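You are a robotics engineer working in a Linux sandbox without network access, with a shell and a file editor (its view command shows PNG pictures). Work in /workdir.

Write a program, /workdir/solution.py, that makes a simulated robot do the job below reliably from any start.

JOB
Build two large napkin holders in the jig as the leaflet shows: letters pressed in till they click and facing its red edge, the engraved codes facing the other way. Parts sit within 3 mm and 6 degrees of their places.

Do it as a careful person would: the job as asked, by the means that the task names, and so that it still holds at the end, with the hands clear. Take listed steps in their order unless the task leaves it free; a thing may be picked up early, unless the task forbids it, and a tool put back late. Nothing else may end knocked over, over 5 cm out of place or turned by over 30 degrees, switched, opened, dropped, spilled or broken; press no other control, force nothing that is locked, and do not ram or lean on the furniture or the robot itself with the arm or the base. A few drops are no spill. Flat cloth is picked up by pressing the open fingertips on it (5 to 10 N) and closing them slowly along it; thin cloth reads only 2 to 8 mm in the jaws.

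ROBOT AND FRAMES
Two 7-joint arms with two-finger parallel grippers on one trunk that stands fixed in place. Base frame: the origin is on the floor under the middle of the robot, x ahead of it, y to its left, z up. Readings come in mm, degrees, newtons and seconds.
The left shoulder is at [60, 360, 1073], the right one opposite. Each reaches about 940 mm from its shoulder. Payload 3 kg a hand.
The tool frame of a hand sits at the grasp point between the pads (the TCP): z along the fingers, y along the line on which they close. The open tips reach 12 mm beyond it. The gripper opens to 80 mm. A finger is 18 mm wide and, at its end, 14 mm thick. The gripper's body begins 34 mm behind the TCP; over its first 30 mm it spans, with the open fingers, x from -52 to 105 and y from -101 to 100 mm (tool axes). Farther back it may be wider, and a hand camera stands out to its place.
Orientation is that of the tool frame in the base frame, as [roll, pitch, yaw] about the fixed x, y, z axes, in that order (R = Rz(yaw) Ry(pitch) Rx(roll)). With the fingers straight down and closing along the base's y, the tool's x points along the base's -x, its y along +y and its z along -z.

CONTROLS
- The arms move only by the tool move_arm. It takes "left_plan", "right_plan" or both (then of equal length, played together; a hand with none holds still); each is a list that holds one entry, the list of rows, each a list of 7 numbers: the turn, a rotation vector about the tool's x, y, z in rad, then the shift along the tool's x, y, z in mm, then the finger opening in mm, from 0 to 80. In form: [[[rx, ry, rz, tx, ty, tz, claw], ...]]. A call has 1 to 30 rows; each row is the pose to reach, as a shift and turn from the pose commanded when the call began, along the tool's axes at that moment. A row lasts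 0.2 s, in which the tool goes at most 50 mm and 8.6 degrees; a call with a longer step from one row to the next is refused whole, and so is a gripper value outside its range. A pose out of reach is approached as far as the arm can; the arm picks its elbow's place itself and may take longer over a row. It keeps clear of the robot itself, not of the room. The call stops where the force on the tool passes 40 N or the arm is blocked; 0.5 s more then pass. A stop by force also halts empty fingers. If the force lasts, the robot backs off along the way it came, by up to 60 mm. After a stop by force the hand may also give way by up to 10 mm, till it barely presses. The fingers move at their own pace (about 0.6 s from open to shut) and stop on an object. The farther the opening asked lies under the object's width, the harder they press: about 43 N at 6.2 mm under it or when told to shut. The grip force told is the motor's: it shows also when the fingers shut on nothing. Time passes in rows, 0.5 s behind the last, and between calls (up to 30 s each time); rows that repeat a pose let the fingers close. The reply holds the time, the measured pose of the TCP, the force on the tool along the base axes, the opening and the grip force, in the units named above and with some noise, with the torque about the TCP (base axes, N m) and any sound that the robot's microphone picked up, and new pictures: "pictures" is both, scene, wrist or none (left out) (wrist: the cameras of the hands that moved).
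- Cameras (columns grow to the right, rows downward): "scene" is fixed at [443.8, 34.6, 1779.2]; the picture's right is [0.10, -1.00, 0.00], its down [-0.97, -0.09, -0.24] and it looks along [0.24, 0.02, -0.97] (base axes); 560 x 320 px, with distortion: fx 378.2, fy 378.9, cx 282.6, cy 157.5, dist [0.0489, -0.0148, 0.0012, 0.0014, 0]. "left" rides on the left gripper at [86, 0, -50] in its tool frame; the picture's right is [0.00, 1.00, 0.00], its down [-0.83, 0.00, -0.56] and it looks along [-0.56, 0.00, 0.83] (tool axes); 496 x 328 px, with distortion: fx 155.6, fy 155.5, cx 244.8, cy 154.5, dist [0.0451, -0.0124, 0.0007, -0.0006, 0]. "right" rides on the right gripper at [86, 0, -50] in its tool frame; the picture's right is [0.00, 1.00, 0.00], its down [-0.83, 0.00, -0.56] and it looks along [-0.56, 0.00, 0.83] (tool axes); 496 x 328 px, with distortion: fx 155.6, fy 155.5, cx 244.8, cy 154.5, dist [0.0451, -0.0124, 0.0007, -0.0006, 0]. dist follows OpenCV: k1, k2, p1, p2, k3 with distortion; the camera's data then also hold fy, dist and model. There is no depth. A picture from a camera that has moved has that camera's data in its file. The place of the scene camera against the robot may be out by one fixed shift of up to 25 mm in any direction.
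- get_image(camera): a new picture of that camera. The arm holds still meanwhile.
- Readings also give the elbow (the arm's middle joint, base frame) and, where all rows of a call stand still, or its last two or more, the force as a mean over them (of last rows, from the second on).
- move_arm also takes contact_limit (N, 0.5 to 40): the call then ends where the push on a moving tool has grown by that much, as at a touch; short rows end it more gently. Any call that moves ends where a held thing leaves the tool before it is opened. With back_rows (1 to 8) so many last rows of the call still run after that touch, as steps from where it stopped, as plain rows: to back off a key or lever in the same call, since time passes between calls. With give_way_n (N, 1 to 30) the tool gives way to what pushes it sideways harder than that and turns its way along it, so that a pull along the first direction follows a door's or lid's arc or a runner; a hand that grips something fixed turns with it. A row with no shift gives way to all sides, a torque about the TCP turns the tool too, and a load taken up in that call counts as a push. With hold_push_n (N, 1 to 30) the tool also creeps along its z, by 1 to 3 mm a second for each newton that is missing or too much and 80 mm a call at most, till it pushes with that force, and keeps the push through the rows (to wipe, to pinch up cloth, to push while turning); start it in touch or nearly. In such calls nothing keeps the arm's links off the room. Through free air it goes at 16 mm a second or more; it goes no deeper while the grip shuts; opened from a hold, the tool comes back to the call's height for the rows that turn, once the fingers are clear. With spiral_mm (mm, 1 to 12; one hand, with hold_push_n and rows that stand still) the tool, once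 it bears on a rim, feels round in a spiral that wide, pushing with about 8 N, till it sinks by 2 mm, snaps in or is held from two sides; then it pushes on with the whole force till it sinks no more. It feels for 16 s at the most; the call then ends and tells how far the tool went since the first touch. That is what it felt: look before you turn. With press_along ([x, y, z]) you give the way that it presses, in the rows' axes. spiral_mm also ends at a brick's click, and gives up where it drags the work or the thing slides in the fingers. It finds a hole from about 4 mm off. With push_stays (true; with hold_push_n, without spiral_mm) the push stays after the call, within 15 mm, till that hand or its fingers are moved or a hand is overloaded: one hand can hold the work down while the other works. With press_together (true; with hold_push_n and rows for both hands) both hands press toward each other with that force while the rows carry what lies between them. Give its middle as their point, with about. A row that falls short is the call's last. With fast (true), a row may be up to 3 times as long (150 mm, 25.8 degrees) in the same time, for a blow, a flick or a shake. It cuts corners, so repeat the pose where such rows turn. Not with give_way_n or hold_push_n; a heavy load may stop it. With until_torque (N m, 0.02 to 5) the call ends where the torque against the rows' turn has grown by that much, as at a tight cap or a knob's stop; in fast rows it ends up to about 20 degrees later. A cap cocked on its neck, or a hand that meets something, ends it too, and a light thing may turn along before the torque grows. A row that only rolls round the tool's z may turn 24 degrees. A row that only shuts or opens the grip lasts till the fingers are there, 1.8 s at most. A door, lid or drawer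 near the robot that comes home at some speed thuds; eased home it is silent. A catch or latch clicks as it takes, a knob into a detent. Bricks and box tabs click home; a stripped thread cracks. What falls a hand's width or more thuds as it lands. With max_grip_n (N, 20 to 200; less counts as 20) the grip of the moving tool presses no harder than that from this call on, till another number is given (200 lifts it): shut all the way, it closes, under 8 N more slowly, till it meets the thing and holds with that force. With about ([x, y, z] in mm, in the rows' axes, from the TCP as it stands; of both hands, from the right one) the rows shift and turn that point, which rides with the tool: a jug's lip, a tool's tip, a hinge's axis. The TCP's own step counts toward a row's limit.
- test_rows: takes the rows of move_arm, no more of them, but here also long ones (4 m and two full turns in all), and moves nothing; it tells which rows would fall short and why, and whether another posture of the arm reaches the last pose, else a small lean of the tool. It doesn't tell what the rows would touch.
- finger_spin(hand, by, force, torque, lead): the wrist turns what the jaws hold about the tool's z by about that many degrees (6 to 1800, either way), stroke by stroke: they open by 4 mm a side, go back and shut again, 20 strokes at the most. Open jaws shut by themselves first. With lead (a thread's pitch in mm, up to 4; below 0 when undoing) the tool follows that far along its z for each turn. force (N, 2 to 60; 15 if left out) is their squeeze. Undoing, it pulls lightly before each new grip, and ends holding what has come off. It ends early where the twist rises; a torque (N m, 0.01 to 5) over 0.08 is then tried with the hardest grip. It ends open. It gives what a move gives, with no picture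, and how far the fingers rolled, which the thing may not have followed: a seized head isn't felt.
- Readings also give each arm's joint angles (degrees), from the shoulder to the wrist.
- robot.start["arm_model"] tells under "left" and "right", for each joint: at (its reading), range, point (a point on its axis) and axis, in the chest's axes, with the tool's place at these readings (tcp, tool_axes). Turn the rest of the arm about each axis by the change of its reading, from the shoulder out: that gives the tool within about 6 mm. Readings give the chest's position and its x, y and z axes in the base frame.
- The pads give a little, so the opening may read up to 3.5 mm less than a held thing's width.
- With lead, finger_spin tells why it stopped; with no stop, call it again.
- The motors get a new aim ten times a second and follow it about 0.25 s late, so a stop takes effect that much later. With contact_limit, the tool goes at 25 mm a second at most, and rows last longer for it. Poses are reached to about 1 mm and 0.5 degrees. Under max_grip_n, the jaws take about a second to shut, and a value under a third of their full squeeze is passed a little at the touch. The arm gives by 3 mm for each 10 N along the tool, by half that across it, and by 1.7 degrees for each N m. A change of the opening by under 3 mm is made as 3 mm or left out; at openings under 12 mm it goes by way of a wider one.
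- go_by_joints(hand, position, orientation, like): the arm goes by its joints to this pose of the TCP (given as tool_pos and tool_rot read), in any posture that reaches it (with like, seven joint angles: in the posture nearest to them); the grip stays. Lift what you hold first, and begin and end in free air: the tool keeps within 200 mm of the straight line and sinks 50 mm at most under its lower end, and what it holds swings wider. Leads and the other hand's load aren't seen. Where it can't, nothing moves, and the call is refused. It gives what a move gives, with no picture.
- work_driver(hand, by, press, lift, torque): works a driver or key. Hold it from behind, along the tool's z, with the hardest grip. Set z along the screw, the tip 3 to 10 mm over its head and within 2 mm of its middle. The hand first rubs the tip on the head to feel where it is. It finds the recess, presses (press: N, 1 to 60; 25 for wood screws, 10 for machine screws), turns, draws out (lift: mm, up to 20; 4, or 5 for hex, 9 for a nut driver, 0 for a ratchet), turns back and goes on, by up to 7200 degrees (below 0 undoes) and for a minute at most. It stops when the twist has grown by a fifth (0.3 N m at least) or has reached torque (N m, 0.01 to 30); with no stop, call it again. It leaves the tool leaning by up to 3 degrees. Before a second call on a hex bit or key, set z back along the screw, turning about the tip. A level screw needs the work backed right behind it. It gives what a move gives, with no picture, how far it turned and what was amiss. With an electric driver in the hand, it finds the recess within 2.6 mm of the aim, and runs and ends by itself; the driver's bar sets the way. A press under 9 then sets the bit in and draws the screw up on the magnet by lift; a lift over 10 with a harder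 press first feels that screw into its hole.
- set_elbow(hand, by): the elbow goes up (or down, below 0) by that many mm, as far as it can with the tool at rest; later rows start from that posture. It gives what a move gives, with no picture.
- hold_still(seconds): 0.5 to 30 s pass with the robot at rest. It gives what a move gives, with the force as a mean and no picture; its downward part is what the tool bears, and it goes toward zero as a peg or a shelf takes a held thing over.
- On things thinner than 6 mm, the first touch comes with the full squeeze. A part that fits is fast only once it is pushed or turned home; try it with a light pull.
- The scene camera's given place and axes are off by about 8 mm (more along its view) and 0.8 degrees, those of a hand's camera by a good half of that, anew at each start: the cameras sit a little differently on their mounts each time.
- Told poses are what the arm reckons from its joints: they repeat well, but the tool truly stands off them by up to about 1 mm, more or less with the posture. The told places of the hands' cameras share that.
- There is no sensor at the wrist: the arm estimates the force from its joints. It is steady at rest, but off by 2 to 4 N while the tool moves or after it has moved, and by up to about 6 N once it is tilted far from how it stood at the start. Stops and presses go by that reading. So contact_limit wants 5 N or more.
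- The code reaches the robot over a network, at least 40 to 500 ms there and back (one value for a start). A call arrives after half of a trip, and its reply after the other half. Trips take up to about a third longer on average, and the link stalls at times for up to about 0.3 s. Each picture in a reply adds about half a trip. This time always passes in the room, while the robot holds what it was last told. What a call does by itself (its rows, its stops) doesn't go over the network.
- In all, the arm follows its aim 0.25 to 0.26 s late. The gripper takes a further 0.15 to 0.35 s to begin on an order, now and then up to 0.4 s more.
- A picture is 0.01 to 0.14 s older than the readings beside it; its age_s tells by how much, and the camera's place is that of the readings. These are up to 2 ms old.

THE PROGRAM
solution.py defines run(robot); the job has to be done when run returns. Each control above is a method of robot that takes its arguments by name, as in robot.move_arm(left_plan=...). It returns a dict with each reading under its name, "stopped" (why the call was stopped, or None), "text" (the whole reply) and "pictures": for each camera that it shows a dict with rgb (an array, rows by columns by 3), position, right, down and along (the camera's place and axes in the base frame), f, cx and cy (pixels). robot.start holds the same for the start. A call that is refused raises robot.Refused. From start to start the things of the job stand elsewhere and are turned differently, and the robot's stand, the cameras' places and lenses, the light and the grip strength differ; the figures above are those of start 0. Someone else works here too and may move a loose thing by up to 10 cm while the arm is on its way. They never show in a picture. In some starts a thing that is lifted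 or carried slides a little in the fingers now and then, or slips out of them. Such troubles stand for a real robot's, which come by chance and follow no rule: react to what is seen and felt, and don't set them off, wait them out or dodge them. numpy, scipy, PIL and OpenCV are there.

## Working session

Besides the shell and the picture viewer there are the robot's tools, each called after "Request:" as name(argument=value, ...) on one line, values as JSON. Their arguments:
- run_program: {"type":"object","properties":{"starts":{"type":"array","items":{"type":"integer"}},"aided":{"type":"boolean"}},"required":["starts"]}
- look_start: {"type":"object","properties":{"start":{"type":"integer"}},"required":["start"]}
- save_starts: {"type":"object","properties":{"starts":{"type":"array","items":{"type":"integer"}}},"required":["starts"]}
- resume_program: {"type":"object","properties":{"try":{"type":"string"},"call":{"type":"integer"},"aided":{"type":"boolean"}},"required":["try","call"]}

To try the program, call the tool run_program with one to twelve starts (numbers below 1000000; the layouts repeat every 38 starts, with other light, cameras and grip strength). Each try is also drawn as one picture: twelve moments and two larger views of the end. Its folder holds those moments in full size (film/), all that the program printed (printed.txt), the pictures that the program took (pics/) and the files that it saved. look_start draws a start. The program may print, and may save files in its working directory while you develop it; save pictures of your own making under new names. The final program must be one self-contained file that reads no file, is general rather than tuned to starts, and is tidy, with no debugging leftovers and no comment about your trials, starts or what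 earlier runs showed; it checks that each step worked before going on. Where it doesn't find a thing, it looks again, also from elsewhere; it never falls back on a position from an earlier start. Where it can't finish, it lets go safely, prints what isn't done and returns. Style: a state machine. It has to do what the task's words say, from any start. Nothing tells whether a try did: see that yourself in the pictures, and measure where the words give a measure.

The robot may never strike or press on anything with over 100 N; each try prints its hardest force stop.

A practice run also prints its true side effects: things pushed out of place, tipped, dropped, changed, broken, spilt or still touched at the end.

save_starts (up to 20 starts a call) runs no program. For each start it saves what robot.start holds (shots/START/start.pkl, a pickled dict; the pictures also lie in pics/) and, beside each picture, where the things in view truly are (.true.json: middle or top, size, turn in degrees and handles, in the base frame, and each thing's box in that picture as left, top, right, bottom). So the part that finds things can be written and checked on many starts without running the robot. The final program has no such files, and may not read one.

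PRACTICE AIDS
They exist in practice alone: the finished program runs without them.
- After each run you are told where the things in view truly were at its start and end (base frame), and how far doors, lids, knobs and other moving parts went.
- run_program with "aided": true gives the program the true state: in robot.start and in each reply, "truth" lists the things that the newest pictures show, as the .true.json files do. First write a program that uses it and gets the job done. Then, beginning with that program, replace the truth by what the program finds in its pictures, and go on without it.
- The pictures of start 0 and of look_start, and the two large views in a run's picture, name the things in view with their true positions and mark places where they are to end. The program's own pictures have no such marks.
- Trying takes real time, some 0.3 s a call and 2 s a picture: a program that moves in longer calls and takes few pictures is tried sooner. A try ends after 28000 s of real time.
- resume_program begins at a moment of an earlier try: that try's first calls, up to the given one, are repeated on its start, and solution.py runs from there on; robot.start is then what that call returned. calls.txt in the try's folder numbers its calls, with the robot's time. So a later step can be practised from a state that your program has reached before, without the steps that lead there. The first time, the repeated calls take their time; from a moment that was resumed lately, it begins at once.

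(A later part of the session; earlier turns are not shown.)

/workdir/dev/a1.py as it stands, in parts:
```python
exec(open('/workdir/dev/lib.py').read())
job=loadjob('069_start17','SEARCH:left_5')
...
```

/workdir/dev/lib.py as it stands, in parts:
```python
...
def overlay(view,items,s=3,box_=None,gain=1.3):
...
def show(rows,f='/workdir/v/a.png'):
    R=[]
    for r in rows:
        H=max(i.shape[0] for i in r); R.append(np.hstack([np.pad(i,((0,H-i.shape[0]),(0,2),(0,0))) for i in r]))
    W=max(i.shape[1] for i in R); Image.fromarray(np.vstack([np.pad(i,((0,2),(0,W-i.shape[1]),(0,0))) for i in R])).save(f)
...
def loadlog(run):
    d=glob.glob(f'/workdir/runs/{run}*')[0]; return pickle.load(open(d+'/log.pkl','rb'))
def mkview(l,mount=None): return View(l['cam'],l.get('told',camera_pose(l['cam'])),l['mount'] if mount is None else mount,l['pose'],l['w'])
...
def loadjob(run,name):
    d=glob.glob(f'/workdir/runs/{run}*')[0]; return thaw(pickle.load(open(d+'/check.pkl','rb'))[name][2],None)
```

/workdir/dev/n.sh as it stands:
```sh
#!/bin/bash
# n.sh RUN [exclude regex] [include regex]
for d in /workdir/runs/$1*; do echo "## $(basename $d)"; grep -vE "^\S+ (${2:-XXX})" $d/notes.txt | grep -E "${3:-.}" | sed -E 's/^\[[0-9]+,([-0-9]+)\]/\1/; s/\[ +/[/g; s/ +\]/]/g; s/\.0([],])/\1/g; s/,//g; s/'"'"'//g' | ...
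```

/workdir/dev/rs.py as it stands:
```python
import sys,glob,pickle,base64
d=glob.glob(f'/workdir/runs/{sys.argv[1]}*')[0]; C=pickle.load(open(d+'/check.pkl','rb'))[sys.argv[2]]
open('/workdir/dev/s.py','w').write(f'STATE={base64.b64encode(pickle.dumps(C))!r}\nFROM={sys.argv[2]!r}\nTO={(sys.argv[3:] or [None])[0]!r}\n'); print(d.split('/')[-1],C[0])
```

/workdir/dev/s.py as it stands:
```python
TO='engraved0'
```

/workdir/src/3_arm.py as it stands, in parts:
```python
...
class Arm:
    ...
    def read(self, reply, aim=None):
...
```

Request:
run_program(starts=[1,3,4,5,8,10,11,12,13,19,17,26], aided=true)

```text
start 1: the program ran to its end; ended at 2309 s after 1272 calls; force stops 0; side effects: none; picture: runs/070_start1/film.png
truly, at the start (base frame, mm): large slotted foot middle [555.0, 320.0, 758.0], turned -90.0 degrees; large engraved plate middle [645.0, 320.0, 804.0], turned -90.0 degrees; large drilled plate middle [778.0, 320.0, 797.0], turned -90.0 degrees; large slotted foot middle [555.0, -310.0, 758.0], turned -90.0 degrees; large engraved plate middle [645.0, -310.0, 804.0], turned -90.0 degrees; large drilled plate middle [778.0, -310.0, 797.0], turned -90.0 degrees; large letter k middle [626.0, 146.0, 755.0], turned -90.0 degrees; large letter n middle [626.0, 74.0, 755.0], turned -90.0 degrees; large digit eight middle [558.0, 110.0, 755.0], turned -90.0 degrees; large digit five middle [558.0, 162.0, 755.0], turned -90.0 degrees; large digit eight middle [558.0, 58.0, 755.0], turned -90.0 degrees; large letter k middle [626.0, -136.0, 755.0], turned -90.0 degrees; large letter n middle [626.0, -64.0, 755.0], turned -90.0 degrees; large digit eight middle [558.0, -48.0, 755.0], turned -90.0 degrees; large digit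 five middle [558.0, -152.0, 755.0], turned -90.0 degrees; large digit eight middle [558.0, -100.0, 755.0], turned -90.0 degrees
truly, at the end (base frame, mm): large slotted foot middle [755.0, 100.0, 753.0], turned -90.0 degrees; large engraved plate middle [777.0, 101.0, 806.0], turned 89.0 degrees; large drilled plate middle [733.0, -90.0, 805.0], turned -89.0 degrees; large slotted foot middle [755.0, -90.0, 753.0], turned -90.0 degrees; large engraved plate middle [777.0, -89.0, 806.0], turned 91.0 degrees; large drilled plate middle [733.0, 101.0, 805.0], turned -91.0 degrees; large letter k middle [730.0, 122.0, 830.0], turned -91.0 degrees; large letter n middle [729.0, 82.0, 830.0], turned -91.0 degrees; large digit eight middle [730.0, 124.0, 785.0], turned -91.0 degrees; large digit five middle [654.0, 114.0, 751.0], turned 160.0 degrees; large digit eight middle [680.0, 71.0, 750.0], turned -176.0 degrees; large letter k middle [729.0, -69.0, 830.0], turned -89.0 degrees; large letter n middle [574.0, -65.0, 755.0], turned -92.0 degrees; large digit eight middle [730.0, -112.0, 785.0], turned -89.0 degrees; large digit five middle [729.0, -89.0, 785.0], turned -89.0 degrees; large digit eight middle [729.0, -67.0, 785.0], turned -89.0 degrees
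Not done: the left first 8 is not fitted; the left 5 is not fitted; the left last 8 is not fitted; the right N is not fitted

start 3: the program ran to its end; ended at 2149 s after 1124 calls; force stops 0; side effects: none; picture: runs/070_start3/film.png
truly, at the start (base frame, mm): large slotted foot middle [605.0, 370.0, 758.0], turned -90.0 degrees; large engraved plate middle [695.0, 370.0, 804.0], turned -90.0 degrees; large drilled plate middle [828.0, 370.0, 797.0], turned -90.0 degrees; large slotted foot middle [605.0, -260.0, 758.0], turned -90.0 degrees; large engraved plate middle [695.0, -260.0, 804.0], turned -90.0 degrees; large drilled plate middle [827.0, -260.0, 797.0], turned -90.0 degrees; large letter k middle [676.0, 196.0, 755.0], turned -90.0 degrees; large letter n middle [676.0, 124.0, 755.0], turned -90.0 degrees; large digit eight middle [608.0, 160.0, 755.0], turned -90.0 degrees; large digit five middle [608.0, 212.0, 755.0], turned -90.0 degrees; large digit eight middle [608.0, 108.0, 755.0], turned -90.0 degrees; large letter k middle [676.0, -86.0, 755.0], turned -90.0 degrees; large letter n middle [676.0, -14.0, 755.0], turned -90.0 degrees; large digit eight middle [608.0, 2.0, 755.0], turned -90.0 degrees; large digit five middle [608.0, -102.0, 755.0], turned -90.0 degrees; large digit eight middle [608.0, -50.0, 755.0], turned -90.0 degrees
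truly, at the end (base frame, mm): large slotted foot middle [805.0, 150.0, 753.0], turned -90.0 degrees; large engraved plate middle [828.0, 150.0, 806.0], turned 90.0 degrees; large drilled plate middle [782.0, -41.0, 805.0], turned -90.0 degrees; large slotted foot middle [805.0, -41.0, 753.0], turned -90.0 degrees; large engraved plate middle [827.0, -41.0, 806.0], turned 90.0 degrees; large drilled plate middle [783.0, 151.0, 805.0], turned -90.0 degrees; large letter k middle [713.0, 221.0, 752.0], turned -87.0 degrees; large letter n middle [645.0, 166.0, 755.0], turned -68.0 degrees; large digit eight middle [620.0, 192.0, 751.0], turned -145.0 degrees; large digit five middle [736.0, 170.0, 745.0], turned -60.0 degrees; large digit eight middle [780.0, 129.0, 785.0], turned -90.0 degrees; large letter k middle [779.0, -20.0, 830.0], turned -90.0 degrees; large letter n middle [779.0, -60.0, 830.0], turned -90.0 degrees; large digit eight middle [779.0, -63.0, 785.0], turned -90.0 degrees; large digit five middle [779.0, -40.0, 785.0], turned -90.0 degrees; large digit eight middle [779.0, -18.0, 785.0], turned -90.0 degrees
Not done: the left first 8 is not fitted; the left 5 is not fitted; the left K is not fitted; the left N is not fitted

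start 4: the program ran to its end; ended at 3379 s after 1508 calls; force stops 0; side effects: nh menu1 on the floor; picture: runs/070_start4/film.png
truly, at the start (base frame, mm): large slotted foot middle [655.0, 320.0, 758.0], turned -90.0 degrees; large engraved plate middle [745.0, 320.0, 804.0], turned -90.0 degrees; large drilled plate middle [878.0, 320.0, 797.0], turned -90.0 degrees; large slotted foot middle [655.0, -310.0, 758.0], turned -90.0 degrees; large engraved plate middle [745.0, -310.0, 804.0], turned -90.0 degrees; large drilled plate middle [877.0, -310.0, 797.0], turned -90.0 degrees; large letter k middle [726.0, 146.0, 755.0], turned -90.0 degrees; large letter n middle [726.0, 74.0, 755.0], turned -90.0 degrees; large digit eight middle [658.0, 110.0, 755.0], turned -90.0 degrees; large digit five middle [658.0, 162.0, 755.0], turned -90.0 degrees; large digit eight middle [658.0, 58.0, 755.0], turned -90.0 degrees; large letter k middle [726.0, -136.0, 755.0], turned -90.0 degrees; large letter n middle [726.0, -64.0, 755.0], turned -90.0 degrees; large digit eight middle [658.0, -48.0, 755.0], turned -90.0 degrees; large digit five middle [658.0, -152.0, 755.0], turned -90.0 degrees; large digit eight middle [658.0, -100.0, 755.0], turned -90.0 degrees
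truly, at the end (base frame, mm): large slotted foot middle [855.0, 100.0, 753.0], turned -90.0 degrees; large engraved plate middle [877.0, 100.0, 806.0], turned 90.0 degrees; large drilled plate middle [775.0, -88.0, 763.0], turned -92.0 degrees; large slotted foot middle [833.0, -89.0, 781.0], turned -92.0 degrees; large engraved plate middle [682.0, -618.0, 56.0], turned -44.0 degrees; large drilled plate middle [831.0, 101.0, 806.0], turned -90.0 degrees; large letter k middle [827.0, 121.0, 830.0], turned -90.0 degrees; large letter n middle [827.0, 82.0, 830.0], turned -90.0 degrees; large digit eight middle [829.0, 124.0, 785.0], turned -90.0 degrees; large digit five middle [684.0, 97.0, 751.0], turned 97.0 degrees; large digit eight middle [609.0, 84.0, 745.0], turned -46.0 degrees
Not done: the left 5 is not fitted; the left last 8 is not fitted; the right engraved plate is not fitted

start 5: the program ran to its end; ended at 512 s after 282 calls; force stops 0; side effects: none; picture: runs/070_start5/film.png
truly, at the start (base frame, mm): large slotted foot middle [505.0, 420.0, 758.0], turned -90.0 degrees; large engraved plate middle [595.0, 420.0, 804.0], turned -90.0 degrees; large drilled plate middle [728.0, 420.0, 797.0], turned -90.0 degrees; large slotted foot middle [505.0, -210.0, 758.0], turned -90.0 degrees; large engraved plate middle [595.0, -210.0, 804.0], turned -90.0 degrees; large drilled plate middle [727.0, -210.0, 797.0], turned -90.0 degrees; large letter k middle [576.0, 246.0, 755.0], turned -90.0 degrees; large letter n middle [576.0, 174.0, 755.0], turned -90.0 degrees; large digit eight middle [508.0, 210.0, 755.0], turned -90.0 degrees; large digit five middle [508.0, 262.0, 755.0], turned -90.0 degrees; large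 digit eight middle [508.0, 158.0, 755.0], turned -90.0 degrees; large letter k middle [576.0, -36.0, 755.0], turned -90.0 degrees; large letter n middle [576.0, 36.0, 755.0], turned -90.0 degrees; large digit eight middle [508.0, 52.0, 755.0], turned -90.0 degrees; large digit five middle [508.0, -52.0, 755.0], turned -90.0 degrees; large digit eight middle [508.0, 0.0, 755.0], turned -90.0 degrees
truly, at the end (base frame, mm): large slotted foot middle [466.0, 427.0, 753.0], turned -93.0 degrees; large engraved plate middle [595.0, 420.0, 804.0], turned -90.0 degrees; large drilled plate middle [668.0, 269.0, 758.0], turned -89.0 degrees; large slotted foot middle [705.0, 10.0, 753.0], turned -90.0 degrees; large engraved plate middle [595.0, -210.0, 804.0], turned -90.0 degrees; large drilled plate middle [727.0, -210.0, 797.0], turned -90.0 degrees; large letter k middle [576.0, 246.0, 755.0], turned -90.0 degrees; large letter n middle [564.0, 167.0, 755.0], turned -90.0 degrees; large digit eight middle [508.0, 210.0, 755.0], turned -90.0 degrees; large digit five middle [508.0, 262.0, 755.0], turned -90.0 degrees; large digit eight middle [508.0, 158.0, 755.0], turned -90.0 degrees; large letter k middle [576.0, -36.0, 755.0], turned -90.0 degrees; large letter n middle [564.0, 28.0, 755.0], turned -90.0 degrees; large digit eight middle [508.0, 52.0, 755.0], turned -90.0 degrees; large digit five middle [508.0, -52.0, 755.0], turned -90.0 degrees; large digit eight middle [508.0, 0.0, 755.0], turned -90.0 degrees
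Not done: the left foot is not fitted; the left drilled plate is not fitted; the right drilled plate is not fitted; the left first 8 is not fitted; the left 5 is not fitted; the left last 8 is not fitted; the left K is not fitted; the left N is not fitted; the right first 8 is not fitted; the right 5 is not fitted; the right last 8 is not fitted; the right K is not fitted; the right N is not fitted; the left engraved plate is not fitted; the right engraved plate is not fitted

start 8: the program ran to its end; ended at 2310 s after 1061 calls; force stops 0; side effects: none; picture: runs/070_start8/film.png
truly, at the start (base frame, mm): large slotted foot middle [605.0, 320.0, 758.0], turned -90.0 degrees; large engraved plate middle [695.0, 320.0, 804.0], turned -90.0 degrees; large drilled plate middle [828.0, 320.0, 797.0], turned -90.0 degrees; large slotted foot middle [605.0, -310.0, 758.0], turned -90.0 degrees; large engraved plate middle [695.0, -310.0, 804.0], turned -90.0 degrees; large drilled plate middle [827.0, -310.0, 797.0], turned -90.0 degrees; large letter k middle [676.0, 146.0, 755.0], turned -90.0 degrees; large letter n middle [676.0, 74.0, 755.0], turned -90.0 degrees; large digit eight middle [608.0, 110.0, 755.0], turned -90.0 degrees; large digit five middle [608.0, 162.0, 755.0], turned -90.0 degrees; large digit eight middle [608.0, 58.0, 755.0], turned -90.0 degrees; large letter k middle [676.0, -136.0, 755.0], turned -90.0 degrees; large letter n middle [676.0, -64.0, 755.0], turned -90.0 degrees; large digit eight middle [608.0, -48.0, 755.0], turned -90.0 degrees; large digit five middle [608.0, -152.0, 755.0], turned -90.0 degrees; large digit eight middle [608.0, -100.0, 755.0], turned -90.0 degrees
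truly, at the end (base frame, mm): large slotted foot middle [805.0, 100.0, 753.0], turned -90.0 degrees; large engraved plate middle [827.0, 100.0, 806.0], turned 90.0 degrees; large drilled plate middle [783.0, -90.0, 805.0], turned -90.0 degrees; large slotted foot middle [805.0, -90.0, 753.0], turned -90.0 degrees; large engraved plate middle [827.0, -89.0, 806.0], turned 91.0 degrees; large drilled plate middle [783.0, 101.0, 805.0], turned -90.0 degrees; large letter k middle [780.0, 121.0, 830.0], turned -90.0 degrees; large letter n middle [779.0, 82.0, 830.0], turned -90.0 degrees; large digit eight middle [780.0, 124.0, 785.0], turned -90.0 degrees; large digit five middle [723.0, 179.0, 745.0], turned -17.0 degrees; large digit eight middle [779.0, 79.0, 785.0], turned -90.0 degrees; large letter k middle [779.0, -69.0, 830.0], turned -90.0 degrees; large letter n middle [667.0, -52.0, 754.0], turned -122.0 degrees; large digit eight middle [779.0, -111.0, 785.0], turned -90.0 degrees; large digit five middle [779.0, -89.0, 785.0], turned -90.0 degrees; large digit eight middle [779.0, -66.0, 785.0], turned -90.0 degrees
Not done: the left 5 is not fitted; the right N is not fitted

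start 10: the program ran to its end; ended at 2073 s after 1136 calls; force stops 0; side effects: none; picture: runs/070_start10/film.png
truly, at the start (base frame, mm): large slotted foot middle [605.0, 270.0, 758.0], turned -90.0 degrees; large engraved plate middle [695.0, 270.0, 804.0], turned -90.0 degrees; large drilled plate middle [828.0, 270.0, 797.0], turned -90.0 degrees; large slotted foot middle [605.0, -360.0, 758.0], turned -90.0 degrees; large engraved plate middle [695.0, -360.0, 804.0], turned -90.0 degrees; large drilled plate middle [827.0, -360.0, 797.0], turned -90.0 degrees; large letter k middle [676.0, 96.0, 755.0], turned -90.0 degrees; large letter n middle [676.0, 24.0, 755.0], turned -90.0 degrees; large digit eight middle [608.0, 60.0, 755.0], turned -90.0 degrees; large digit five middle [608.0, 112.0, 755.0], turned -90.0 degrees; large digit eight middle [608.0, 8.0, 755.0], turned -90.0 degrees; large letter k middle [676.0, -186.0, 755.0], turned -90.0 degrees; large letter n middle [676.0, -114.0, 755.0], turned -90.0 degrees; large digit eight middle [608.0, -98.0, 755.0], turned -90.0 degrees; large digit five middle [608.0, -202.0, 755.0], turned -90.0 degrees; large digit eight middle [608.0, -150.0, 755.0], turned -90.0 degrees
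truly, at the end (base frame, mm): large slotted foot middle [805.0, 50.0, 753.0], turned -90.0 degrees; large engraved plate middle [827.0, 50.0, 806.0], turned 89.0 degrees; large drilled plate middle [783.0, -139.0, 805.0], turned -90.0 degrees; large slotted foot middle [805.0, -140.0, 753.0], turned -90.0 degrees; large engraved plate middle [828.0, -140.0, 806.0], turned 90.0 degrees; large drilled plate middle [783.0, 51.0, 805.0], turned -91.0 degrees; large letter k middle [780.0, 71.0, 830.0], turned -91.0 degrees; large letter n middle [779.0, 32.0, 830.0], turned -91.0 degrees; large digit eight middle [780.0, 74.0, 785.0], turned -91.0 degrees; large digit five middle [779.0, 52.0, 785.0], turned -91.0 degrees; large digit eight middle [779.0, 29.0, 785.0], turned -91.0 degrees; large letter k middle [779.0, -119.0, 830.0], turned -90.0 degrees; large letter n middle [591.0, -91.0, 753.0], turned -62.0 degrees; large digit eight middle [578.0, -62.0, 745.0], turned 138.0 degrees; large digit five middle [738.0, -127.0, 745.0], turned -71.0 degrees; large digit eight middle [779.0, -116.0, 785.0], turned -90.0 degrees
Not done: the right 5 is not fitted; the right last 8 is not fitted; the right N is not fitted

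start 11: the program ran to its end; ended at 4003 s after 1688 calls; force stops 0; side effects: nh menu0 on the floor; picture: runs/070_start11/film.png
truly, at the start (base frame, mm): large slotted foot middle [605.0, 220.0, 758.0], turned -90.0 degrees; large engraved plate middle [695.0, 220.0, 804.0], turned -90.0 degrees; large drilled plate middle [828.0, 220.0, 797.0], turned -90.0 degrees; large slotted foot middle [605.0, -410.0, 758.0], turned -90.0 degrees; large engraved plate middle [695.0, -410.0, 804.0], turned -90.0 degrees; large drilled plate middle [828.0, -410.0, 797.0], turned -90.0 degrees; large letter k middle [676.0, 46.0, 755.0], turned -90.0 degrees; large letter n middle [676.0, -26.0, 755.0], turned -90.0 degrees; large digit eight middle [608.0, 10.0, 755.0], turned -90.0 degrees; large digit five middle [608.0, 62.0, 755.0], turned -90.0 degrees; large digit eight middle [608.0, -42.0, 755.0], turned -90.0 degrees; large letter k middle [676.0, -236.0, 755.0], turned -90.0 degrees; large letter n middle [676.0, -164.0, 755.0], turned -90.0 degrees; large digit eight middle [608.0, -148.0, 755.0], turned -90.0 degrees; large digit five middle [608.0, -252.0, 755.0], turned -90.0 degrees; large digit eight middle [608.0, -200.0, 755.0], turned -90.0 degrees
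truly, at the end (base frame, mm): large slotted foot middle [806.0, -1.0, 753.0], turned -90.0 degrees; large engraved plate middle [370.0, 216.0, 56.0], turned 2.0 degrees; large drilled plate middle [782.0, -189.0, 805.0], turned -90.0 degrees; large slotted foot middle [804.0, -189.0, 753.0], turned -90.0 degrees; large engraved plate middle [827.0, -189.0, 806.0], turned 90.0 degrees; large drilled plate middle [783.0, -1.0, 805.0], turned -90.0 degrees; large letter k middle [780.0, 20.0, 830.0], turned -90.0 degrees; large letter n middle [780.0, -20.0, 830.0], turned -90.0 degrees; large digit eight middle [780.0, 23.0, 785.0], turned -90.0 degrees; large digit five middle [780.0, 0.0, 785.0], turned -90.0 degrees; large digit eight middle [780.0, -22.0, 785.0], turned -90.0 degrees; large letter k middle [637.0, -230.0, 753.0], turned -121.0 degrees; large letter n middle [663.0, -152.0, 754.0], turned -123.0 degrees; large digit eight middle [725.0, -204.0, 748.0], turned -83.0 degrees; large digit five middle [779.0, -189.0, 785.0], turned -90.0 degrees; large digit eight middle [554.0, -239.0, 745.0], turned 159.0 degrees
Not done: the right first 8 is not fitted; the right last 8 is not fitted; the right K is not fitted; the right N is not fitted; the left engraved plate is not fitted

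start 12: the program ran to its end; ended at 2361 s after 1270 calls; force stops 1, the hardest at 40 N; side effects: none; picture: runs/070_start12/film.png
truly, at the start (base frame, mm): large slotted foot middle [605.0, 420.0, 758.0], turned -90.0 degrees; large engraved plate middle [695.0, 420.0, 804.0], turned -90.0 degrees; large drilled plate middle [828.0, 420.0, 797.0], turned -90.0 degrees; large slotted foot middle [605.0, -210.0, 758.0], turned -90.0 degrees; large engraved plate middle [695.0, -210.0, 804.0], turned -90.0 degrees; large drilled plate middle [828.0, -210.0, 797.0], turned -90.0 degrees; large letter k middle [676.0, 246.0, 755.0], turned -90.0 degrees; large letter n middle [676.0, 174.0, 755.0], turned -90.0 degrees; large digit eight middle [608.0, 210.0, 755.0], turned -90.0 degrees; large digit five middle [608.0, 262.0, 755.0], turned -90.0 degrees; large digit eight middle [608.0, 158.0, 755.0], turned -90.0 degrees; large letter k middle [676.0, -36.0, 755.0], turned -90.0 degrees; large letter n middle [676.0, 36.0, 755.0], turned -90.0 degrees; large digit eight middle [608.0, 52.0, 755.0], turned -90.0 degrees; large digit five middle [608.0, -52.0, 755.0], turned -90.0 degrees; large digit eight middle [608.0, 0.0, 755.0], turned -90.0 degrees
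truly, at the end (base frame, mm): large slotted foot middle [805.0, 200.0, 753.0], turned -90.0 degrees; large engraved plate middle [698.0, 415.0, 804.0], turned -90.0 degrees; large drilled plate middle [783.0, 9.0, 805.0], turned -90.0 degrees; large slotted foot middle [805.0, 9.0, 753.0], turned -90.0 degrees; large engraved plate middle [827.0, 9.0, 806.0], turned 90.0 degrees; large drilled plate middle [783.0, 200.0, 805.0], turned -90.0 degrees; large letter k middle [678.0, 272.0, 752.0], turned -54.0 degrees; large letter n middle [666.0, 168.0, 755.0], turned -90.0 degrees; large digit eight middle [629.0, 243.0, 751.0], turned 46.0 degrees; large digit five middle [648.0, 244.0, 756.0], turned 13.0 degrees; large digit eight middle [641.0, 260.0, 751.0], turned -124.0 degrees; large letter k middle [779.0, 30.0, 830.0], turned -90.0 degrees; large letter n middle [779.0, -10.0, 830.0], turned -90.0 degrees; large digit eight middle [779.0, -13.0, 785.0], turned -90.0 degrees; large digit five middle [779.0, 10.0, 785.0], turned -90.0 degrees; large digit eight middle [779.0, 32.0, 785.0], turned -90.0 degrees
Not done: the left first 8 is not fitted; the left 5 is not fitted; the left last 8 is not fitted; the left K is not fitted; the left N is not fitted; the left engraved plate is not fitted

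start 13: the program ran to its end; ended at 3245 s after 1611 calls; force stops 0; side effects: nh menu1 is still touched; picture: runs/070_start13/film.png
truly, at the start (base frame, mm): large slotted foot middle [605.0, 220.0, 758.0], turned -90.0 degrees; large engraved plate middle [695.0, 220.0, 804.0], turned -90.0 degrees; large drilled plate middle [828.0, 220.0, 797.0], turned -90.0 degrees; large slotted foot middle [605.0, -410.0, 758.0], turned -90.0 degrees; large engraved plate middle [695.0, -410.0, 804.0], turned -90.0 degrees; large drilled plate middle [827.0, -410.0, 797.0], turned -90.0 degrees; large letter k middle [676.0, 46.0, 755.0], turned -90.0 degrees; large letter n middle [676.0, -26.0, 755.0], turned -90.0 degrees; large digit eight middle [608.0, 10.0, 755.0], turned -90.0 degrees; large digit five middle [608.0, 62.0, 755.0], turned -90.0 degrees; large digit eight middle [608.0, -42.0, 755.0], turned -90.0 degrees; large letter k middle [676.0, -236.0, 755.0], turned -90.0 degrees; large letter n middle [676.0, -164.0, 755.0], turned -90.0 degrees; large digit eight middle [608.0, -148.0, 755.0], turned -90.0 degrees; large digit five middle [608.0, -252.0, 755.0], turned -90.0 degrees; large digit eight middle [608.0, -200.0, 755.0], turned -90.0 degrees
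truly, at the end (base frame, mm): large slotted foot middle [804.0, 0.0, 753.0], turned -90.0 degrees; large engraved plate middle [827.0, 1.0, 806.0], turned 90.0 degrees; large drilled plate middle [728.0, -190.0, 761.0], turned -90.0 degrees; large slotted foot middle [786.0, -190.0, 779.0], turned -89.0 degrees; large engraved plate middle [436.0, -376.0, 941.0], turned 135.0 degrees; large drilled plate middle [782.0, 1.0, 805.0], turned -90.0 degrees; large letter k middle [779.0, 21.0, 830.0], turned -90.0 degrees; large letter n middle [779.0, -18.0, 830.0], turned -90.0 degrees; large digit eight middle [779.0, 24.0, 785.0], turned -90.0 degrees; large digit five middle [779.0, 1.0, 785.0], turned -90.0 degrees; large digit eight middle [779.0, -21.0, 785.0], turned -90.0 degrees; large letter k middle [675.0, -237.0, 756.0], turned -89.0 degrees; large letter n middle [665.0, -150.0, 755.0], turned -126.0 degrees
Not done: the right K is not fitted; the right N is not fitted; the right engraved plate is not fitted

start 19: the program ran to its end; ended at 1485 s after 511 calls; force stops 0; side effects: nh foot1 is still touched; picture: runs/070_start19/film.png
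truly, at the start (base frame, mm): large slotted foot middle [505.0, 270.0, 758.0], turned -90.0 degrees; large engraved plate middle [595.0, 270.0, 804.0], turned -90.0 degrees; large drilled plate middle [728.0, 270.0, 797.0], turned -90.0 degrees; large slotted foot middle [505.0, -360.0, 758.0], turned -90.0 degrees; large engraved plate middle [595.0, -360.0, 804.0], turned -90.0 degrees; large drilled plate middle [727.0, -360.0, 797.0], turned -90.0 degrees; large letter k middle [576.0, 96.0, 755.0], turned -90.0 degrees; large letter n middle [576.0, 24.0, 755.0], turned -90.0 degrees; large digit eight middle [508.0, 60.0, 755.0], turned -90.0 degrees; large digit five middle [508.0, 112.0, 755.0], turned -90.0 degrees; large digit eight middle [508.0, 8.0, 755.0], turned -90.0 degrees; large letter k middle [576.0, -186.0, 755.0], turned -90.0 degrees; large letter n middle [576.0, -114.0, 755.0], turned -90.0 degrees; large digit eight middle [508.0, -98.0, 755.0], turned -90.0 degrees; large digit five middle [508.0, -202.0, 755.0], turned -90.0 degrees; large digit eight middle [508.0, -150.0, 755.0], turned -90.0 degrees
truly, at the end (base frame, mm): large slotted foot middle [706.0, 43.0, 757.0], turned -90.0 degrees; large engraved plate middle [595.0, 270.0, 804.0], turned -90.0 degrees; large drilled plate middle [728.0, 270.0, 797.0], turned -90.0 degrees; large slotted foot middle [431.0, -371.0, 981.0], turned -45.0 degrees; large engraved plate middle [595.0, -360.0, 804.0], turned -90.0 degrees; large drilled plate middle [727.0, -362.0, 797.0], turned -89.0 degrees; large letter k middle [576.0, 96.0, 755.0], turned -90.0 degrees; large letter n middle [565.0, 8.0, 757.0], turned -90.0 degrees; large digit eight middle [508.0, 60.0, 755.0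], turned -90.0 degrees; large digit five middle [508.0, 112.0, 755.0], turned -90.0 degrees; large digit eight middle [508.0, 8.0, 755.0], turned -90.0 degrees; large letter k middle [576.0, -186.0, 755.0], turned -90.0 degrees; large letter n middle [566.0, -133.0, 756.0], turned -89.0 degrees; large digit eight middle [508.0, -98.0, 755.0], turned -90.0 degrees; large digit five middle [508.0, -202.0, 755.0], turned -90.0 degrees; large digit eight middle [508.0, -150.0, 755.0], turned -90.0 degrees
Not done: the left foot is not fitted; the right foot is not fitted; the left drilled plate is not fitted; the right drilled plate is not fitted; the left first 8 is not fitted; the left 5 is not fitted; the left last 8 is not fitted; the left K is not fitted; the left N is not fitted; the right first 8 is not fitted; the right 5 is not fitted; the right last 8 is not fitted; the right K is not fitted; the right N is not fitted; the left engraved plate is not fitted; the right engraved plate is not fitted

start 17: the program ran to its end; ended at 1843 s after 1040 calls; force stops 0; side effects: none; picture: runs/070_start17/film.png
truly, at the start (base frame, mm): large slotted foot middle [655.0, 370.0, 758.0], turned -90.0 degrees; large engraved plate middle [745.0, 370.0, 804.0], turned -90.0 degrees; large drilled plate middle [878.0, 370.0, 797.0], turned -90.0 degrees; large slotted foot middle [655.0, -260.0, 758.0], turned -90.0 degrees; large engraved plate middle [745.0, -260.0, 804.0], turned -90.0 degrees; large drilled plate middle [878.0, -260.0, 797.0], turned -90.0 degrees; large letter k middle [726.0, 196.0, 755.0], turned -90.0 degrees; large letter n middle [726.0, 124.0, 755.0], turned -90.0 degrees; large digit eight middle [658.0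, 160.0, 755.0], turned -90.0 degrees; large digit five middle [658.0, 212.0, 755.0], turned -90.0 degrees; large digit eight middle [658.0, 108.0, 755.0], turned -90.0 degrees; large letter k middle [726.0, -86.0, 755.0], turned -90.0 degrees; large letter n middle [726.0, -14.0, 755.0], turned -90.0 degrees; large digit eight middle [658.0, 2.0, 755.0], turned -90.0 degrees; large digit five middle [658.0, -102.0, 755.0], turned -90.0 degrees; large digit eight middle [658.0, -50.0, 755.0], turned -90.0 degrees
truly, at the end (base frame, mm): large slotted foot middle [855.0, 150.0, 753.0], turned -90.0 degrees; large engraved plate middle [877.0, 149.0, 806.0], turned 90.0 degrees; large drilled plate middle [831.0, -41.0, 806.0], turned -90.0 degrees; large slotted foot middle [855.0, -40.0, 753.0], turned -90.0 degrees; large engraved plate middle [877.0, -40.0, 806.0], turned 90.0 degrees; large drilled plate middle [833.0, 150.0, 805.0], turned -90.0 degrees; large letter k middle [829.0, 171.0, 830.0], turned -90.0 degrees; large letter n middle [829.0, 131.0, 830.0], turned -90.0 degrees; large digit eight middle [829.0, 173.0, 785.0], turned -90.0 degrees; large digit five middle [829.0, 151.0, 785.0], turned -90.0 degrees; large digit eight middle [829.0, 128.0, 785.0], turned -90.0 degrees; large letter k middle [827.0, -20.0, 830.0], turned -90.0 degrees; large letter n middle [826.0, -60.0, 830.0], turned -90.0 degrees; large digit eight middle [828.0, -62.0, 785.0], turned -90.0 degrees; large digit five middle [828.0, -40.0, 785.0], turned -90.0 degrees; large digit eight middle [828.0, -17.0, 785.0], turned -90.0 degrees
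Both napkin holders are built.

start 26: the program ran to its end; ended at 2842 s after 1571 calls; force stops 0; side effects: none; picture: runs/070_start26/film.png
truly, at the start (base frame, mm): large slotted foot middle [605.0, 220.0, 758.0], turned -90.0 degrees; large engraved plate middle [695.0, 220.0, 804.0], turned -90.0 degrees; large drilled plate middle [828.0, 220.0, 797.0], turned -90.0 degrees; large slotted foot middle [605.0, -410.0, 758.0], turned -90.0 degrees; large engraved plate middle [695.0, -410.0, 804.0], turned -90.0 degrees; large drilled plate middle [828.0, -410.0, 797.0], turned -90.0 degrees; large letter k middle [676.0, 46.0, 755.0], turned -90.0 degrees; large letter n middle [676.0, -26.0, 755.0], turned -90.0 degrees; large digit eight middle [608.0, 10.0, 755.0], turned -90.0 degrees; large digit five middle [608.0, 62.0, 755.0], turned -90.0 degrees; large digit eight middle [608.0, -42.0, 755.0], turned -90.0 degrees; large letter k middle [676.0, -236.0, 755.0], turned -90.0 degrees; large letter n middle [676.0, -164.0, 755.0], turned -90.0 degrees; large digit eight middle [608.0, -148.0, 755.0], turned -90.0 degrees; large digit five middle [608.0, -252.0, 755.0], turned -90.0 degrees; large digit eight middle [608.0, -200.0, 755.0], turned -90.0 degrees
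truly, at the end (base frame, mm): large slotted foot middle [805.0, 0.0, 753.0], turned -90.0 degrees; large engraved plate middle [827.0, 0.0, 806.0], turned 89.0 degrees; large drilled plate middle [783.0, -190.0, 805.0], turned -90.0 degrees; large slotted foot middle [805.0, -189.0, 753.0], turned -90.0 degrees; large engraved plate middle [827.0, -189.0, 806.0], turned 90.0 degrees; large drilled plate middle [783.0, 0.0, 805.0], turned -90.0 degrees; large letter k middle [779.0, 21.0, 830.0], turned -90.0 degrees; large letter n middle [779.0, -19.0, 830.0], turned -90.0 degrees; large digit eight middle [779.0, 23.0, 785.0], turned -90.0 degrees; large digit five middle [779.0, 1.0, 785.0], turned -90.0 degrees; large digit eight middle [779.0, -22.0, 785.0], turned -90.0 degrees; large letter k middle [660.0, -239.0, 756.0], turned -101.0 degrees; large letter n middle [666.0, -172.0, 755.0], turned -89.0 degrees; large digit eight middle [780.0, -211.0, 785.0], turned -90.0 degrees; large digit five middle [718.0, -164.0, 748.0], turned -147.0 degrees; large digit eight middle [779.0, -166.0, 785.0], turned -90.0 degrees
Not done: the right 5 is not fitted; the right K is not fitted; the right N is not fitted
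```

```bash
cd /workdir; python3 dev/sum1.py 070 | cut -c1-260 | head -150
```

```text
## s/070_start1 
  left_first_8: |62(0.0,0.3) P30- off !lost <62 INST it slipped out of the left hand>
  SEARCH:left_first_8: Glost [-116 -44 37 ] lies [-119 -26 37 ] -90 00 90
  left_5: !lost <70 INST it slipped out of the left hand>
  SEARCH:left_5: Glost [-129 -157 19 ] lies [-109 -101 3 ] 160 00 180
  left_last_8: |82(0.0,0.3) 5N 7.0/7.5 P34- P34- P35- <83 INST it did not click>
  SEARCH:left_last_8: Glost [-73 -33 37 ] lies [-66 -75 2 ] -176 00 90
  left_K: |94(0.0,0.3) P28- |95(0.0,1.4) P28- |96(0.0,-0.8) P21c
  left_N: <100 INST it has slid in the fingers>
  left_N+: <104 INST it has slid in the fingers>
  left_N++: <108 INST it has slid in the fingers>
  left_N+++: |112(0.0,0.3) 5N 7.6/11.0 |114(0.0,1.4) 4N 6.1/7.9 2N 6.5/8.9 6N 4.9/7.8 P16c
  right_N: <139 FIND it is not where it was expected>
  SEARCH:right_N+: Glost [ 77 -141 12 ] lies [ 70 -181 8 ] -92 00 0
  end 2309 s
## /070_start10 
  left_N: |80(0.0,0.3) 6N 7.8/10.3 |82(0.0,1.4) 7N 7.5/10.1 |84(0.0,-0.8) 3N 7.0/8.9 5N 5.2/6.8 P21c
  right_5: |96(0.0,0.3) 6N 8.2/9.2 3N 7.6/8.9 7N 6.8/8.1 |100(0.0,1.4) 4N 7.4/7.9 4N 7.2/7.8 6N 6.8/7.6 P34- P32- P34- <103 INST it did not click>
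  SEARCH:right_5: Glost [ 94 -32 38 ] lies [ 81 -67 -3 ] -71 00 180
  right_last_8: <111 FIND it is not where it was expected>
  SEARCH:right_last_8: Glost [ 53 -198 12 ] lies [ 35 -202 7 ] -156 00 41
  right_N: <123 FIND it is not where it was expected>
  SEARCH:right_N+: Glost [ 77 -141 12 ] lies [ 45 -214 5 ] -62 00 27
  right_engraved_plate: i i i i i i i i i <138 INST its tabs did not find their slots> i i i i
  end 2073 s
## /070_start11 
  right_first_8: |87(0.0,0.3) P32- <88 INST it has slid in the fingers>
  right_first_8+: <90 FIND it is not where it was expected>
  SEARCH:right_first_8: Glost [ 106 -195 17 ] lies [ 119 -198 9 ] 97 00 136
  right_last_8: |107(0.0,0.3) 4N 6.6/6.8 P34- P34- P34- <108 INST it did not click>
  SEARCH:right_last_8: Glost [118 -32 37 ] lies [109 -80 -0 ] -83 00 33
  right_K: !lost <116 INST it slipped out of the right hand>
  SEARCH:right_K: Glost [ 134 -169 18 ] lies [ 135 -168 5 ] -121 00 12
  right_N: <124 TAKE the right hand did not get hold of it>
  right_N+: <126 FIND it is not where it was expected>
  SEARCH:right_N+: Glost [ 74 -157 11 ] lies [ 57 -142 6 ] -123 00 10
  left_engraved_plate: i i i i i i i i i <136 INST its tabs did not find their slots> i i i i i i i i i i i i i i i i i i i i i <137 INST its tabs did not find their slots> i i i i i i i i i i i i i i i i i i i i i <138 INST its tabs did not find their slots> 
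  right_engraved_plate: !lost <143 TAKE it slipped out of the left hand> !move_arm heard: thud, thud
  SEARCH:left_engraved_plate: Glost [-319 -192 238 ] lies [-311 -435 -692 ] 2 00 90
  right_engraved_plate+: i i i i i i i i
  end 4003 s
## /070_start12 
  left_first_8: !lost <58 INST it slipped out of the left hand>
  SEARCH:left_first_8: Glost [-126 -160 22 ] lies [-120 -171 4 ] 29 00 180
  left_5: !lost <66 INST it slipped out of the left hand>
  SEARCH:left_5: Glost [-135 -164 9 ] lies [-134 -143 14 ] -50 00 0
  left_last_8: !lost <74 INST it slipped out of the left hand>
  SEARCH:left_last_8: Glost [-132 -163 16 ] lies [-137 -159 12 ] -58 00 75
  left_K: !40 N <82 TAKE the left arm did not get to its pose (stopped in>
  left_K+: !lost <84 TAKE the left hand did not get hold of it>
  left_K++: <86 FIND it is not where it was expected>
  SEARCH:left_K: Glost [-144 -121 13 ] lies [-162 -128 5 ] -51 00 18
  left_N: <97 INST it has slid in the fingers>
  left_N+: <102 INST it has slid in the fingers>
  left_N++: <107 INST it has slid in the fingers>
  left_N+++: <113 INST it has slid in the fingers>
  left_N++++: <119 INST it has slid in the fingers>
  left_N+++++: <124 INST it has slid in the fingers>
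  left_engraved_plate: !lost <153 TAKE it slipped out of the left hand>
  SEARCH:left_engraved_plate: !reach:the arm would meet the ot off !reach:the arm would meet the ot off <153 SEAR the right arm did not get to its pose (out of re>
  SEARCH:left_engraved_plate+: Glost [-318 -104 86 ] lies [-310 -108 57 ] -90 00 87
  end 2361 s
## /070_start13 
  right_K: <104 INST it has slid in the fingers>
  right_K+: <108 INST it has slid in the fingers>
  right_K++: <112 INST it has slid in the fingers>
  right_K+++: <116 INST it has slid in the fingers>
  right_K++++: <120 INST it has slid in the fingers>
  right_K+++++: <124 INST it has slid in the fingers>
  right_N: <126 TAKE the right hand did not get hold of it>
  right_N+: <128 FIND it is not where it was expected>
  SEARCH:right_N+: Glost [ 72 -153 11 ] lies [ 55 -139 5 ] -123 00 10
  right_engraved_plate: i i i i i i i i i <143 INST its tabs did not find their slots> i i i i i i i i i i i i i i i i i i i i i <144 INST its tabs did not find their slots> i i i i i i i i i i i i i i i i i i i i i <145 INST its tabs did not find their slots>
  end 3245 s
## /070_start17 
  right_engraved_plate: i i i i i
  end 1843 s
## /070_start19 
  left_foot: d d d d d d d d d <36 INST it did not go between the fences> d d d d d d d d d <38 INST it did not go between the fences> d d d d d d d d d <40 INST it did not go between the fences> d d d d d d d d d <42 INST it did not go between the fences> d d
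  right_foot: d d d d d d d d d <51 INST it did not go between the fences> d d d d d d d d d <53 INST it did not go between the fences> d d d d d d d d d <55 INST it did not go between the fences> d d d d d d d d d <57 INST it did not go between the fences> d 
  end 1477 s
## /070_start26 
  right_5: |93(0.0,0.3) 0N 6.2/7.1 P32- P32- P36- <94 INST it did not click>
  SEARCH:right_5: Glost [ 95 -32 37 ] lies [ 68 -87 0 ] -147 00 27
  right_K: <109 INST it has slid in the fingers>
  right_K+: <113 INST it has slid in the fingers>
  right_K++: <117 INST it has slid in the fingers>
  right_K+++: <121 INST it has slid in the fingers>
  right_K++++: <125 INST it has slid in the fingers>
  right_K+++++: <129 INST it has slid in the fingers>
  right_N: <133 INST it has slid in the fingers>
  right_N+: <137 INST it has slid in the fingers>
  right_N++: <141 INST it has slid in the fingers>
  right_N+++: <145 INST it has slid in the fingers>
  right_N++++: <149 INST it has slid in the fingers>
  right_N+++++: <153 INST it has slid in the fingers>
  left_engraved_plate: i i i i i i i i i <157 INST its tabs did not find their slots> i i i i i i i i i i i i i
  end 2842 s
## s/070_start3 
  right_foot: d d d
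  left_first_8: <61 INST it has slid in the fingers> !lost <61 RECO it slipped out of the left hand>
  SEARCH:left_first_8: Glost [-128 -163 20 ] lies [-124 -161 8 ] -139 00 147
  left_5: |73(0.0,0.3) 6N 7.5/8.2 2N 5.8/6.2 P33- P32- P35- <75 INST it did not click>
  SEARCH:left_5: Glost [-95 -31 37 ] lies [-115 -69 -3 ] -60 00 180
  left_K: <91 FIND it is not where it was expected>
  SEARCH:left_K: Glost [-141 -130 12 ] lies [-166 -92 4 ] -87 00 14
  left_N: <101 INST it has slid in the fingers> !lost <101 RECO it slipped out of the left hand>
  SEARCH:left_N+: Glost [-105 -160 33 ] lies [-111 -160 7 ] -68 00 22
  left_engraved_plate: i i i i i i i i i <137 INST its tabs did not find their slots> i i i
  end 2148 s
## s/070_start4 
  left_5: !lost <64 INST it slipped out of the left hand>
  SEARCH:left_5: Glost [-106 -158 46 ] lies [ -92 -171 3 ] 97 00 180
  left_last_8: !lost <72 TAKE it slipped out of the left hand>
  SEARCH:left_last_8: Glost [ -53 -197 42 ] lies [ -51 -197 12 ] -72 00 0
  right_first_8: |93(0.0,0.3) P27- |94(0.0,1.4) P29- <95 INST it has slid in the fingers>
  right_engraved_plate: i i i i i i i i i <131 INST its tabs did not find their slots> i i i i i i i i i i i i i i i i i i i i i <132 INST its tabs did not find their slots> i i i i i i i i i i i i i i i i i i i i i <133 INST its tabs did not find their slots>
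  INSPECT: off off !move_arm heard: thud
  end 3379 s
## s/070_start5 
  left_foot: !lost <34 TAKE it slipped out of the left hand>
  SEARCH:left_foot: Glost [-314 -230 44 ] lies [-321 -241 4 ] -93 00 16
  right_drilled_plate: !lost <47 INST it slipped out of the left hand>
  SEARCH:right_drilled_plate: Glost [-104 -14 160 ] lies [-164 -38 9 ] -89 00 0
  end 512 s
## s/070_start8 
  left_5: |65(0.0,0.3) 5N 8.0/9.0 3N 7.6/8.6 4N 5.7/6.8 P35- P32- P32- <68 INST it did not click>
  SEARCH:left_5: Glost [-95 -32 37 ] lies [-173 -82 -2 ] -17 00 17
  right_N: <106 TAKE the right hand did not get hold of it>
  right_N+: <108 FIND it is not where it was expected>
  SEARCH:right_N+: Glost [ 73 -152 10 ] lies [ 57 -138 5 ] -122 00 11
  end 2310 s
```

```bash
cd /workdir; for s in 1_ ; do :; done; for s in 1 12 13 26; do W=150 dev/n.sh "070_start$s" 'XXX' 'in hand|^## |== TAKE:.*_[KN]' | awk '/^##/{c++} c==1' | grep -A1 -E "TAKE:.*_[KN]" | grep -v "^--" | paste - - | sed 's/== TAKE://' | cut -c1-120 | head -12; done; W=170 dev/n.sh 070_start26 'joints' | grep -A16 "FIND:right_K " 
```

```text
91 left_K 1081	94 in hand [-0.8 0.14 0.87 -0.01] 0.84 25.60
98 left_N 1261	100 in hand [-0.93 -0.36 4.2 -0.01] 0.54 37.30
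102 left_N+ 1346	104 in hand [-0.65 -0.33 4.15 -0.01] 0.52 37.30
106 left_N++ 1431	108 in hand [1.35 -0.1 4.2 -0.01] 0.60 37.30
110 left_N+++ 1498	112 in hand [0.94 0.05 2.57 -0.01] 0.68 37.30
135 right_K 1906	137 in hand [0.68 0.16 0.34 -0.] 0.65 25.70
82 left_K 941	84 == TAKE:left_K+ 980
94 left_N 1141	97 in hand [-4.45 0. 0.43 0.] 0.51 37.80
99 left_N+ 1208	102 in hand [-4.75 -0.42 2.5 -0.] 0.44 37.80
104 left_N++ 1276	107 in hand [-5.59 -0.04 -2.11 -0.] 0.48 37.40
109 left_N+++ 1342	113 in hand [-4.68 0.1 0.21 0.] 0.48 37.60
115 left_N++++ 1434	119 in hand [-4.68 0.08 0.68 0.] 0.50 37.60
121 left_N+++++ 1504	124 in hand [-5.32 -0.14 0.89 0.] 0.45 37.80
142 right_K 1923	144 in hand [0.13 -0.09 0.4 -0.01] 0.69 25.60
146 right_N 2008	148 in hand [-0.08 -0.11 -0.07 0.01] 0.59 37.40
75 left_K 875	77 in hand [0.56 -0.09 -1.05 0.01] 0.87 25.50
79 left_N 960	81 in hand [-0.32 -0.15 -0.75 0.02] 0.77 37.40
102 right_K 1411	104 in hand [-0.94 -0.17 1.24 0.] 0.40 25.50
106 right_K+ 1487	108 in hand [0.15 0.08 1.42 -0.] 0.42 25.50
110 right_K++ 1568	112 in hand [-1.43 -0.27 1.37 -0.] 0.39 25.50
114 right_K+++ 1631	116 in hand [-1.62 -0.43 1.14 -0.] 0.38 25.50
118 right_K++++ 1698	120 in hand [-1.84 -0.47 1.54 0.] 0.36 25.50
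122 right_K+++++ 1770	124 in hand [-1.65 -0.55 0.94 0.] 0.40 25.50
126 right_N 1834	
75 left_K 854	77 in hand [0.01 0.13 0.39 -0.01] 0.97 25.50
79 left_N 936	81 in hand [0.11 0.06 -0.32 0.02] 0.64 37.30
107 right_K 1486	109 in hand [-0.44 0.18 2.6 -0.] 0.35 25.50
111 right_K+ 1554	113 in hand [-0.69 -0.02 2.08 -0.] 0.34 25.50
115 right_K++ 1625	117 in hand [-0.2 0.22 3.18 -0.] 0.40 25.50
119 right_K+++ 1698	121 in hand [-1.34 -0.05 2.18 -0.] 0.36 25.50
123 right_K++++ 1766	125 in hand [-1.27 -0.05 2.04 -0.] 0.33 25.50
127 right_K+++++ 1829	129 in hand [-0.89 0.12 2.4 -0.] 0.39 25.50
131 right_N 1892	133 in hand [-5.15 0.01 1.68 -0.] 0.42 37.50
135 right_N+ 1961	137 in hand [-5.58 0.16 0.4 -0.] 0.34 37.50
139 right_N++ 2034	141 in hand [-5.88 -0.1 2.2 -0.] 0.28 37.50
143 right_N+++ 2101	145 in hand [-4.3 -0.08 3. -0.] 0.32 37.50
105 == FIND:right_K 1480
107 find right K [5.62 7.1 0.32 -0.07 -0.12 -19.55] 0.96 0
107 == TAKE:right_K 1486
107 touch 0.14 [-1.7 -2.4 6.5]
107 grip [0. -0. -0.11 0.29 -0.27 -0.1]
107 seize right K 25.50 26.70
107 == INSTALL:right_K 1507
108 plate [-0.55 0.74 0.01 0.73 0.79 -0.24] 2 0.85
109 in hand [-0.44 0.18 2.6 -0.] 0.35 25.50
109 FAILED INSTALL right K it has slid in the fingers
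109 == RECOVER:right_K 1526
109 end []
109 == FIND:right_K+ 1548
111 find right K [-0.54 -0.11 -2.04 -0.42 -0.32 0.77] 0.96 0
111 == TAKE:right_K+ 1554
111 touch -0.14 [-2.8 -3.3 3.7]
111 grip [0.1 -0.2 0.17 0.04 -0.03 0.11]
```

```bash
cd /workdir; cat > dev/a3.py <<'E'
exec(open('/workdir/dev/lib.py').read())
rows=[]
import re
for spec in sys.argv[1:]:
    row=[]
    for item in spec.split(','):
        run,i,name=item.split(':',2); L=loadlog(run+'/' if False else run); l=L[int(i)]; job=loadjob(run,name); p=job.part
        v=mkview(l); g=getattr(p,'gripped',None); pose=l['pose']@(g if g is not None else p.arm.held)
        row.append(overlay(v,[(p.shape,pose)],3,True,1.5))
    rows.append(row)
show(rows)
E
python3 - <<'E'
s=open('/workdir/dev/lib.py').read()
s=s.replace("d=glob.glob(f'/workdir/runs/{run}*')[0]","d=sorted(glob.glob(f'/workdir/runs/{run}*'))[0]")
open('/workdir/dev/lib.py','w').write(s)
s=open('/workdir/dev/rs.py').read()
s=s.replace("d=glob.glob(f'/workdir/runs/{sys.argv[1]}*')[0]","d=sorted(glob.glob(f'/workdir/runs/{sys.argv[1]}*'))[0]")
open('/workdir/dev/rs.py','w').write(s)
E
python3 dev/a3.py 070_start26:113:INSTALL:right_K+,070_start26:133:INSTALL:right_N,070_start26:77:INSTALL:left_K 070_start1:100:INSTALL:left_N,070_start12:97:INSTALL:left_N,070_start13:104:INSTALL:right_K
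```

```text
(no output)
```

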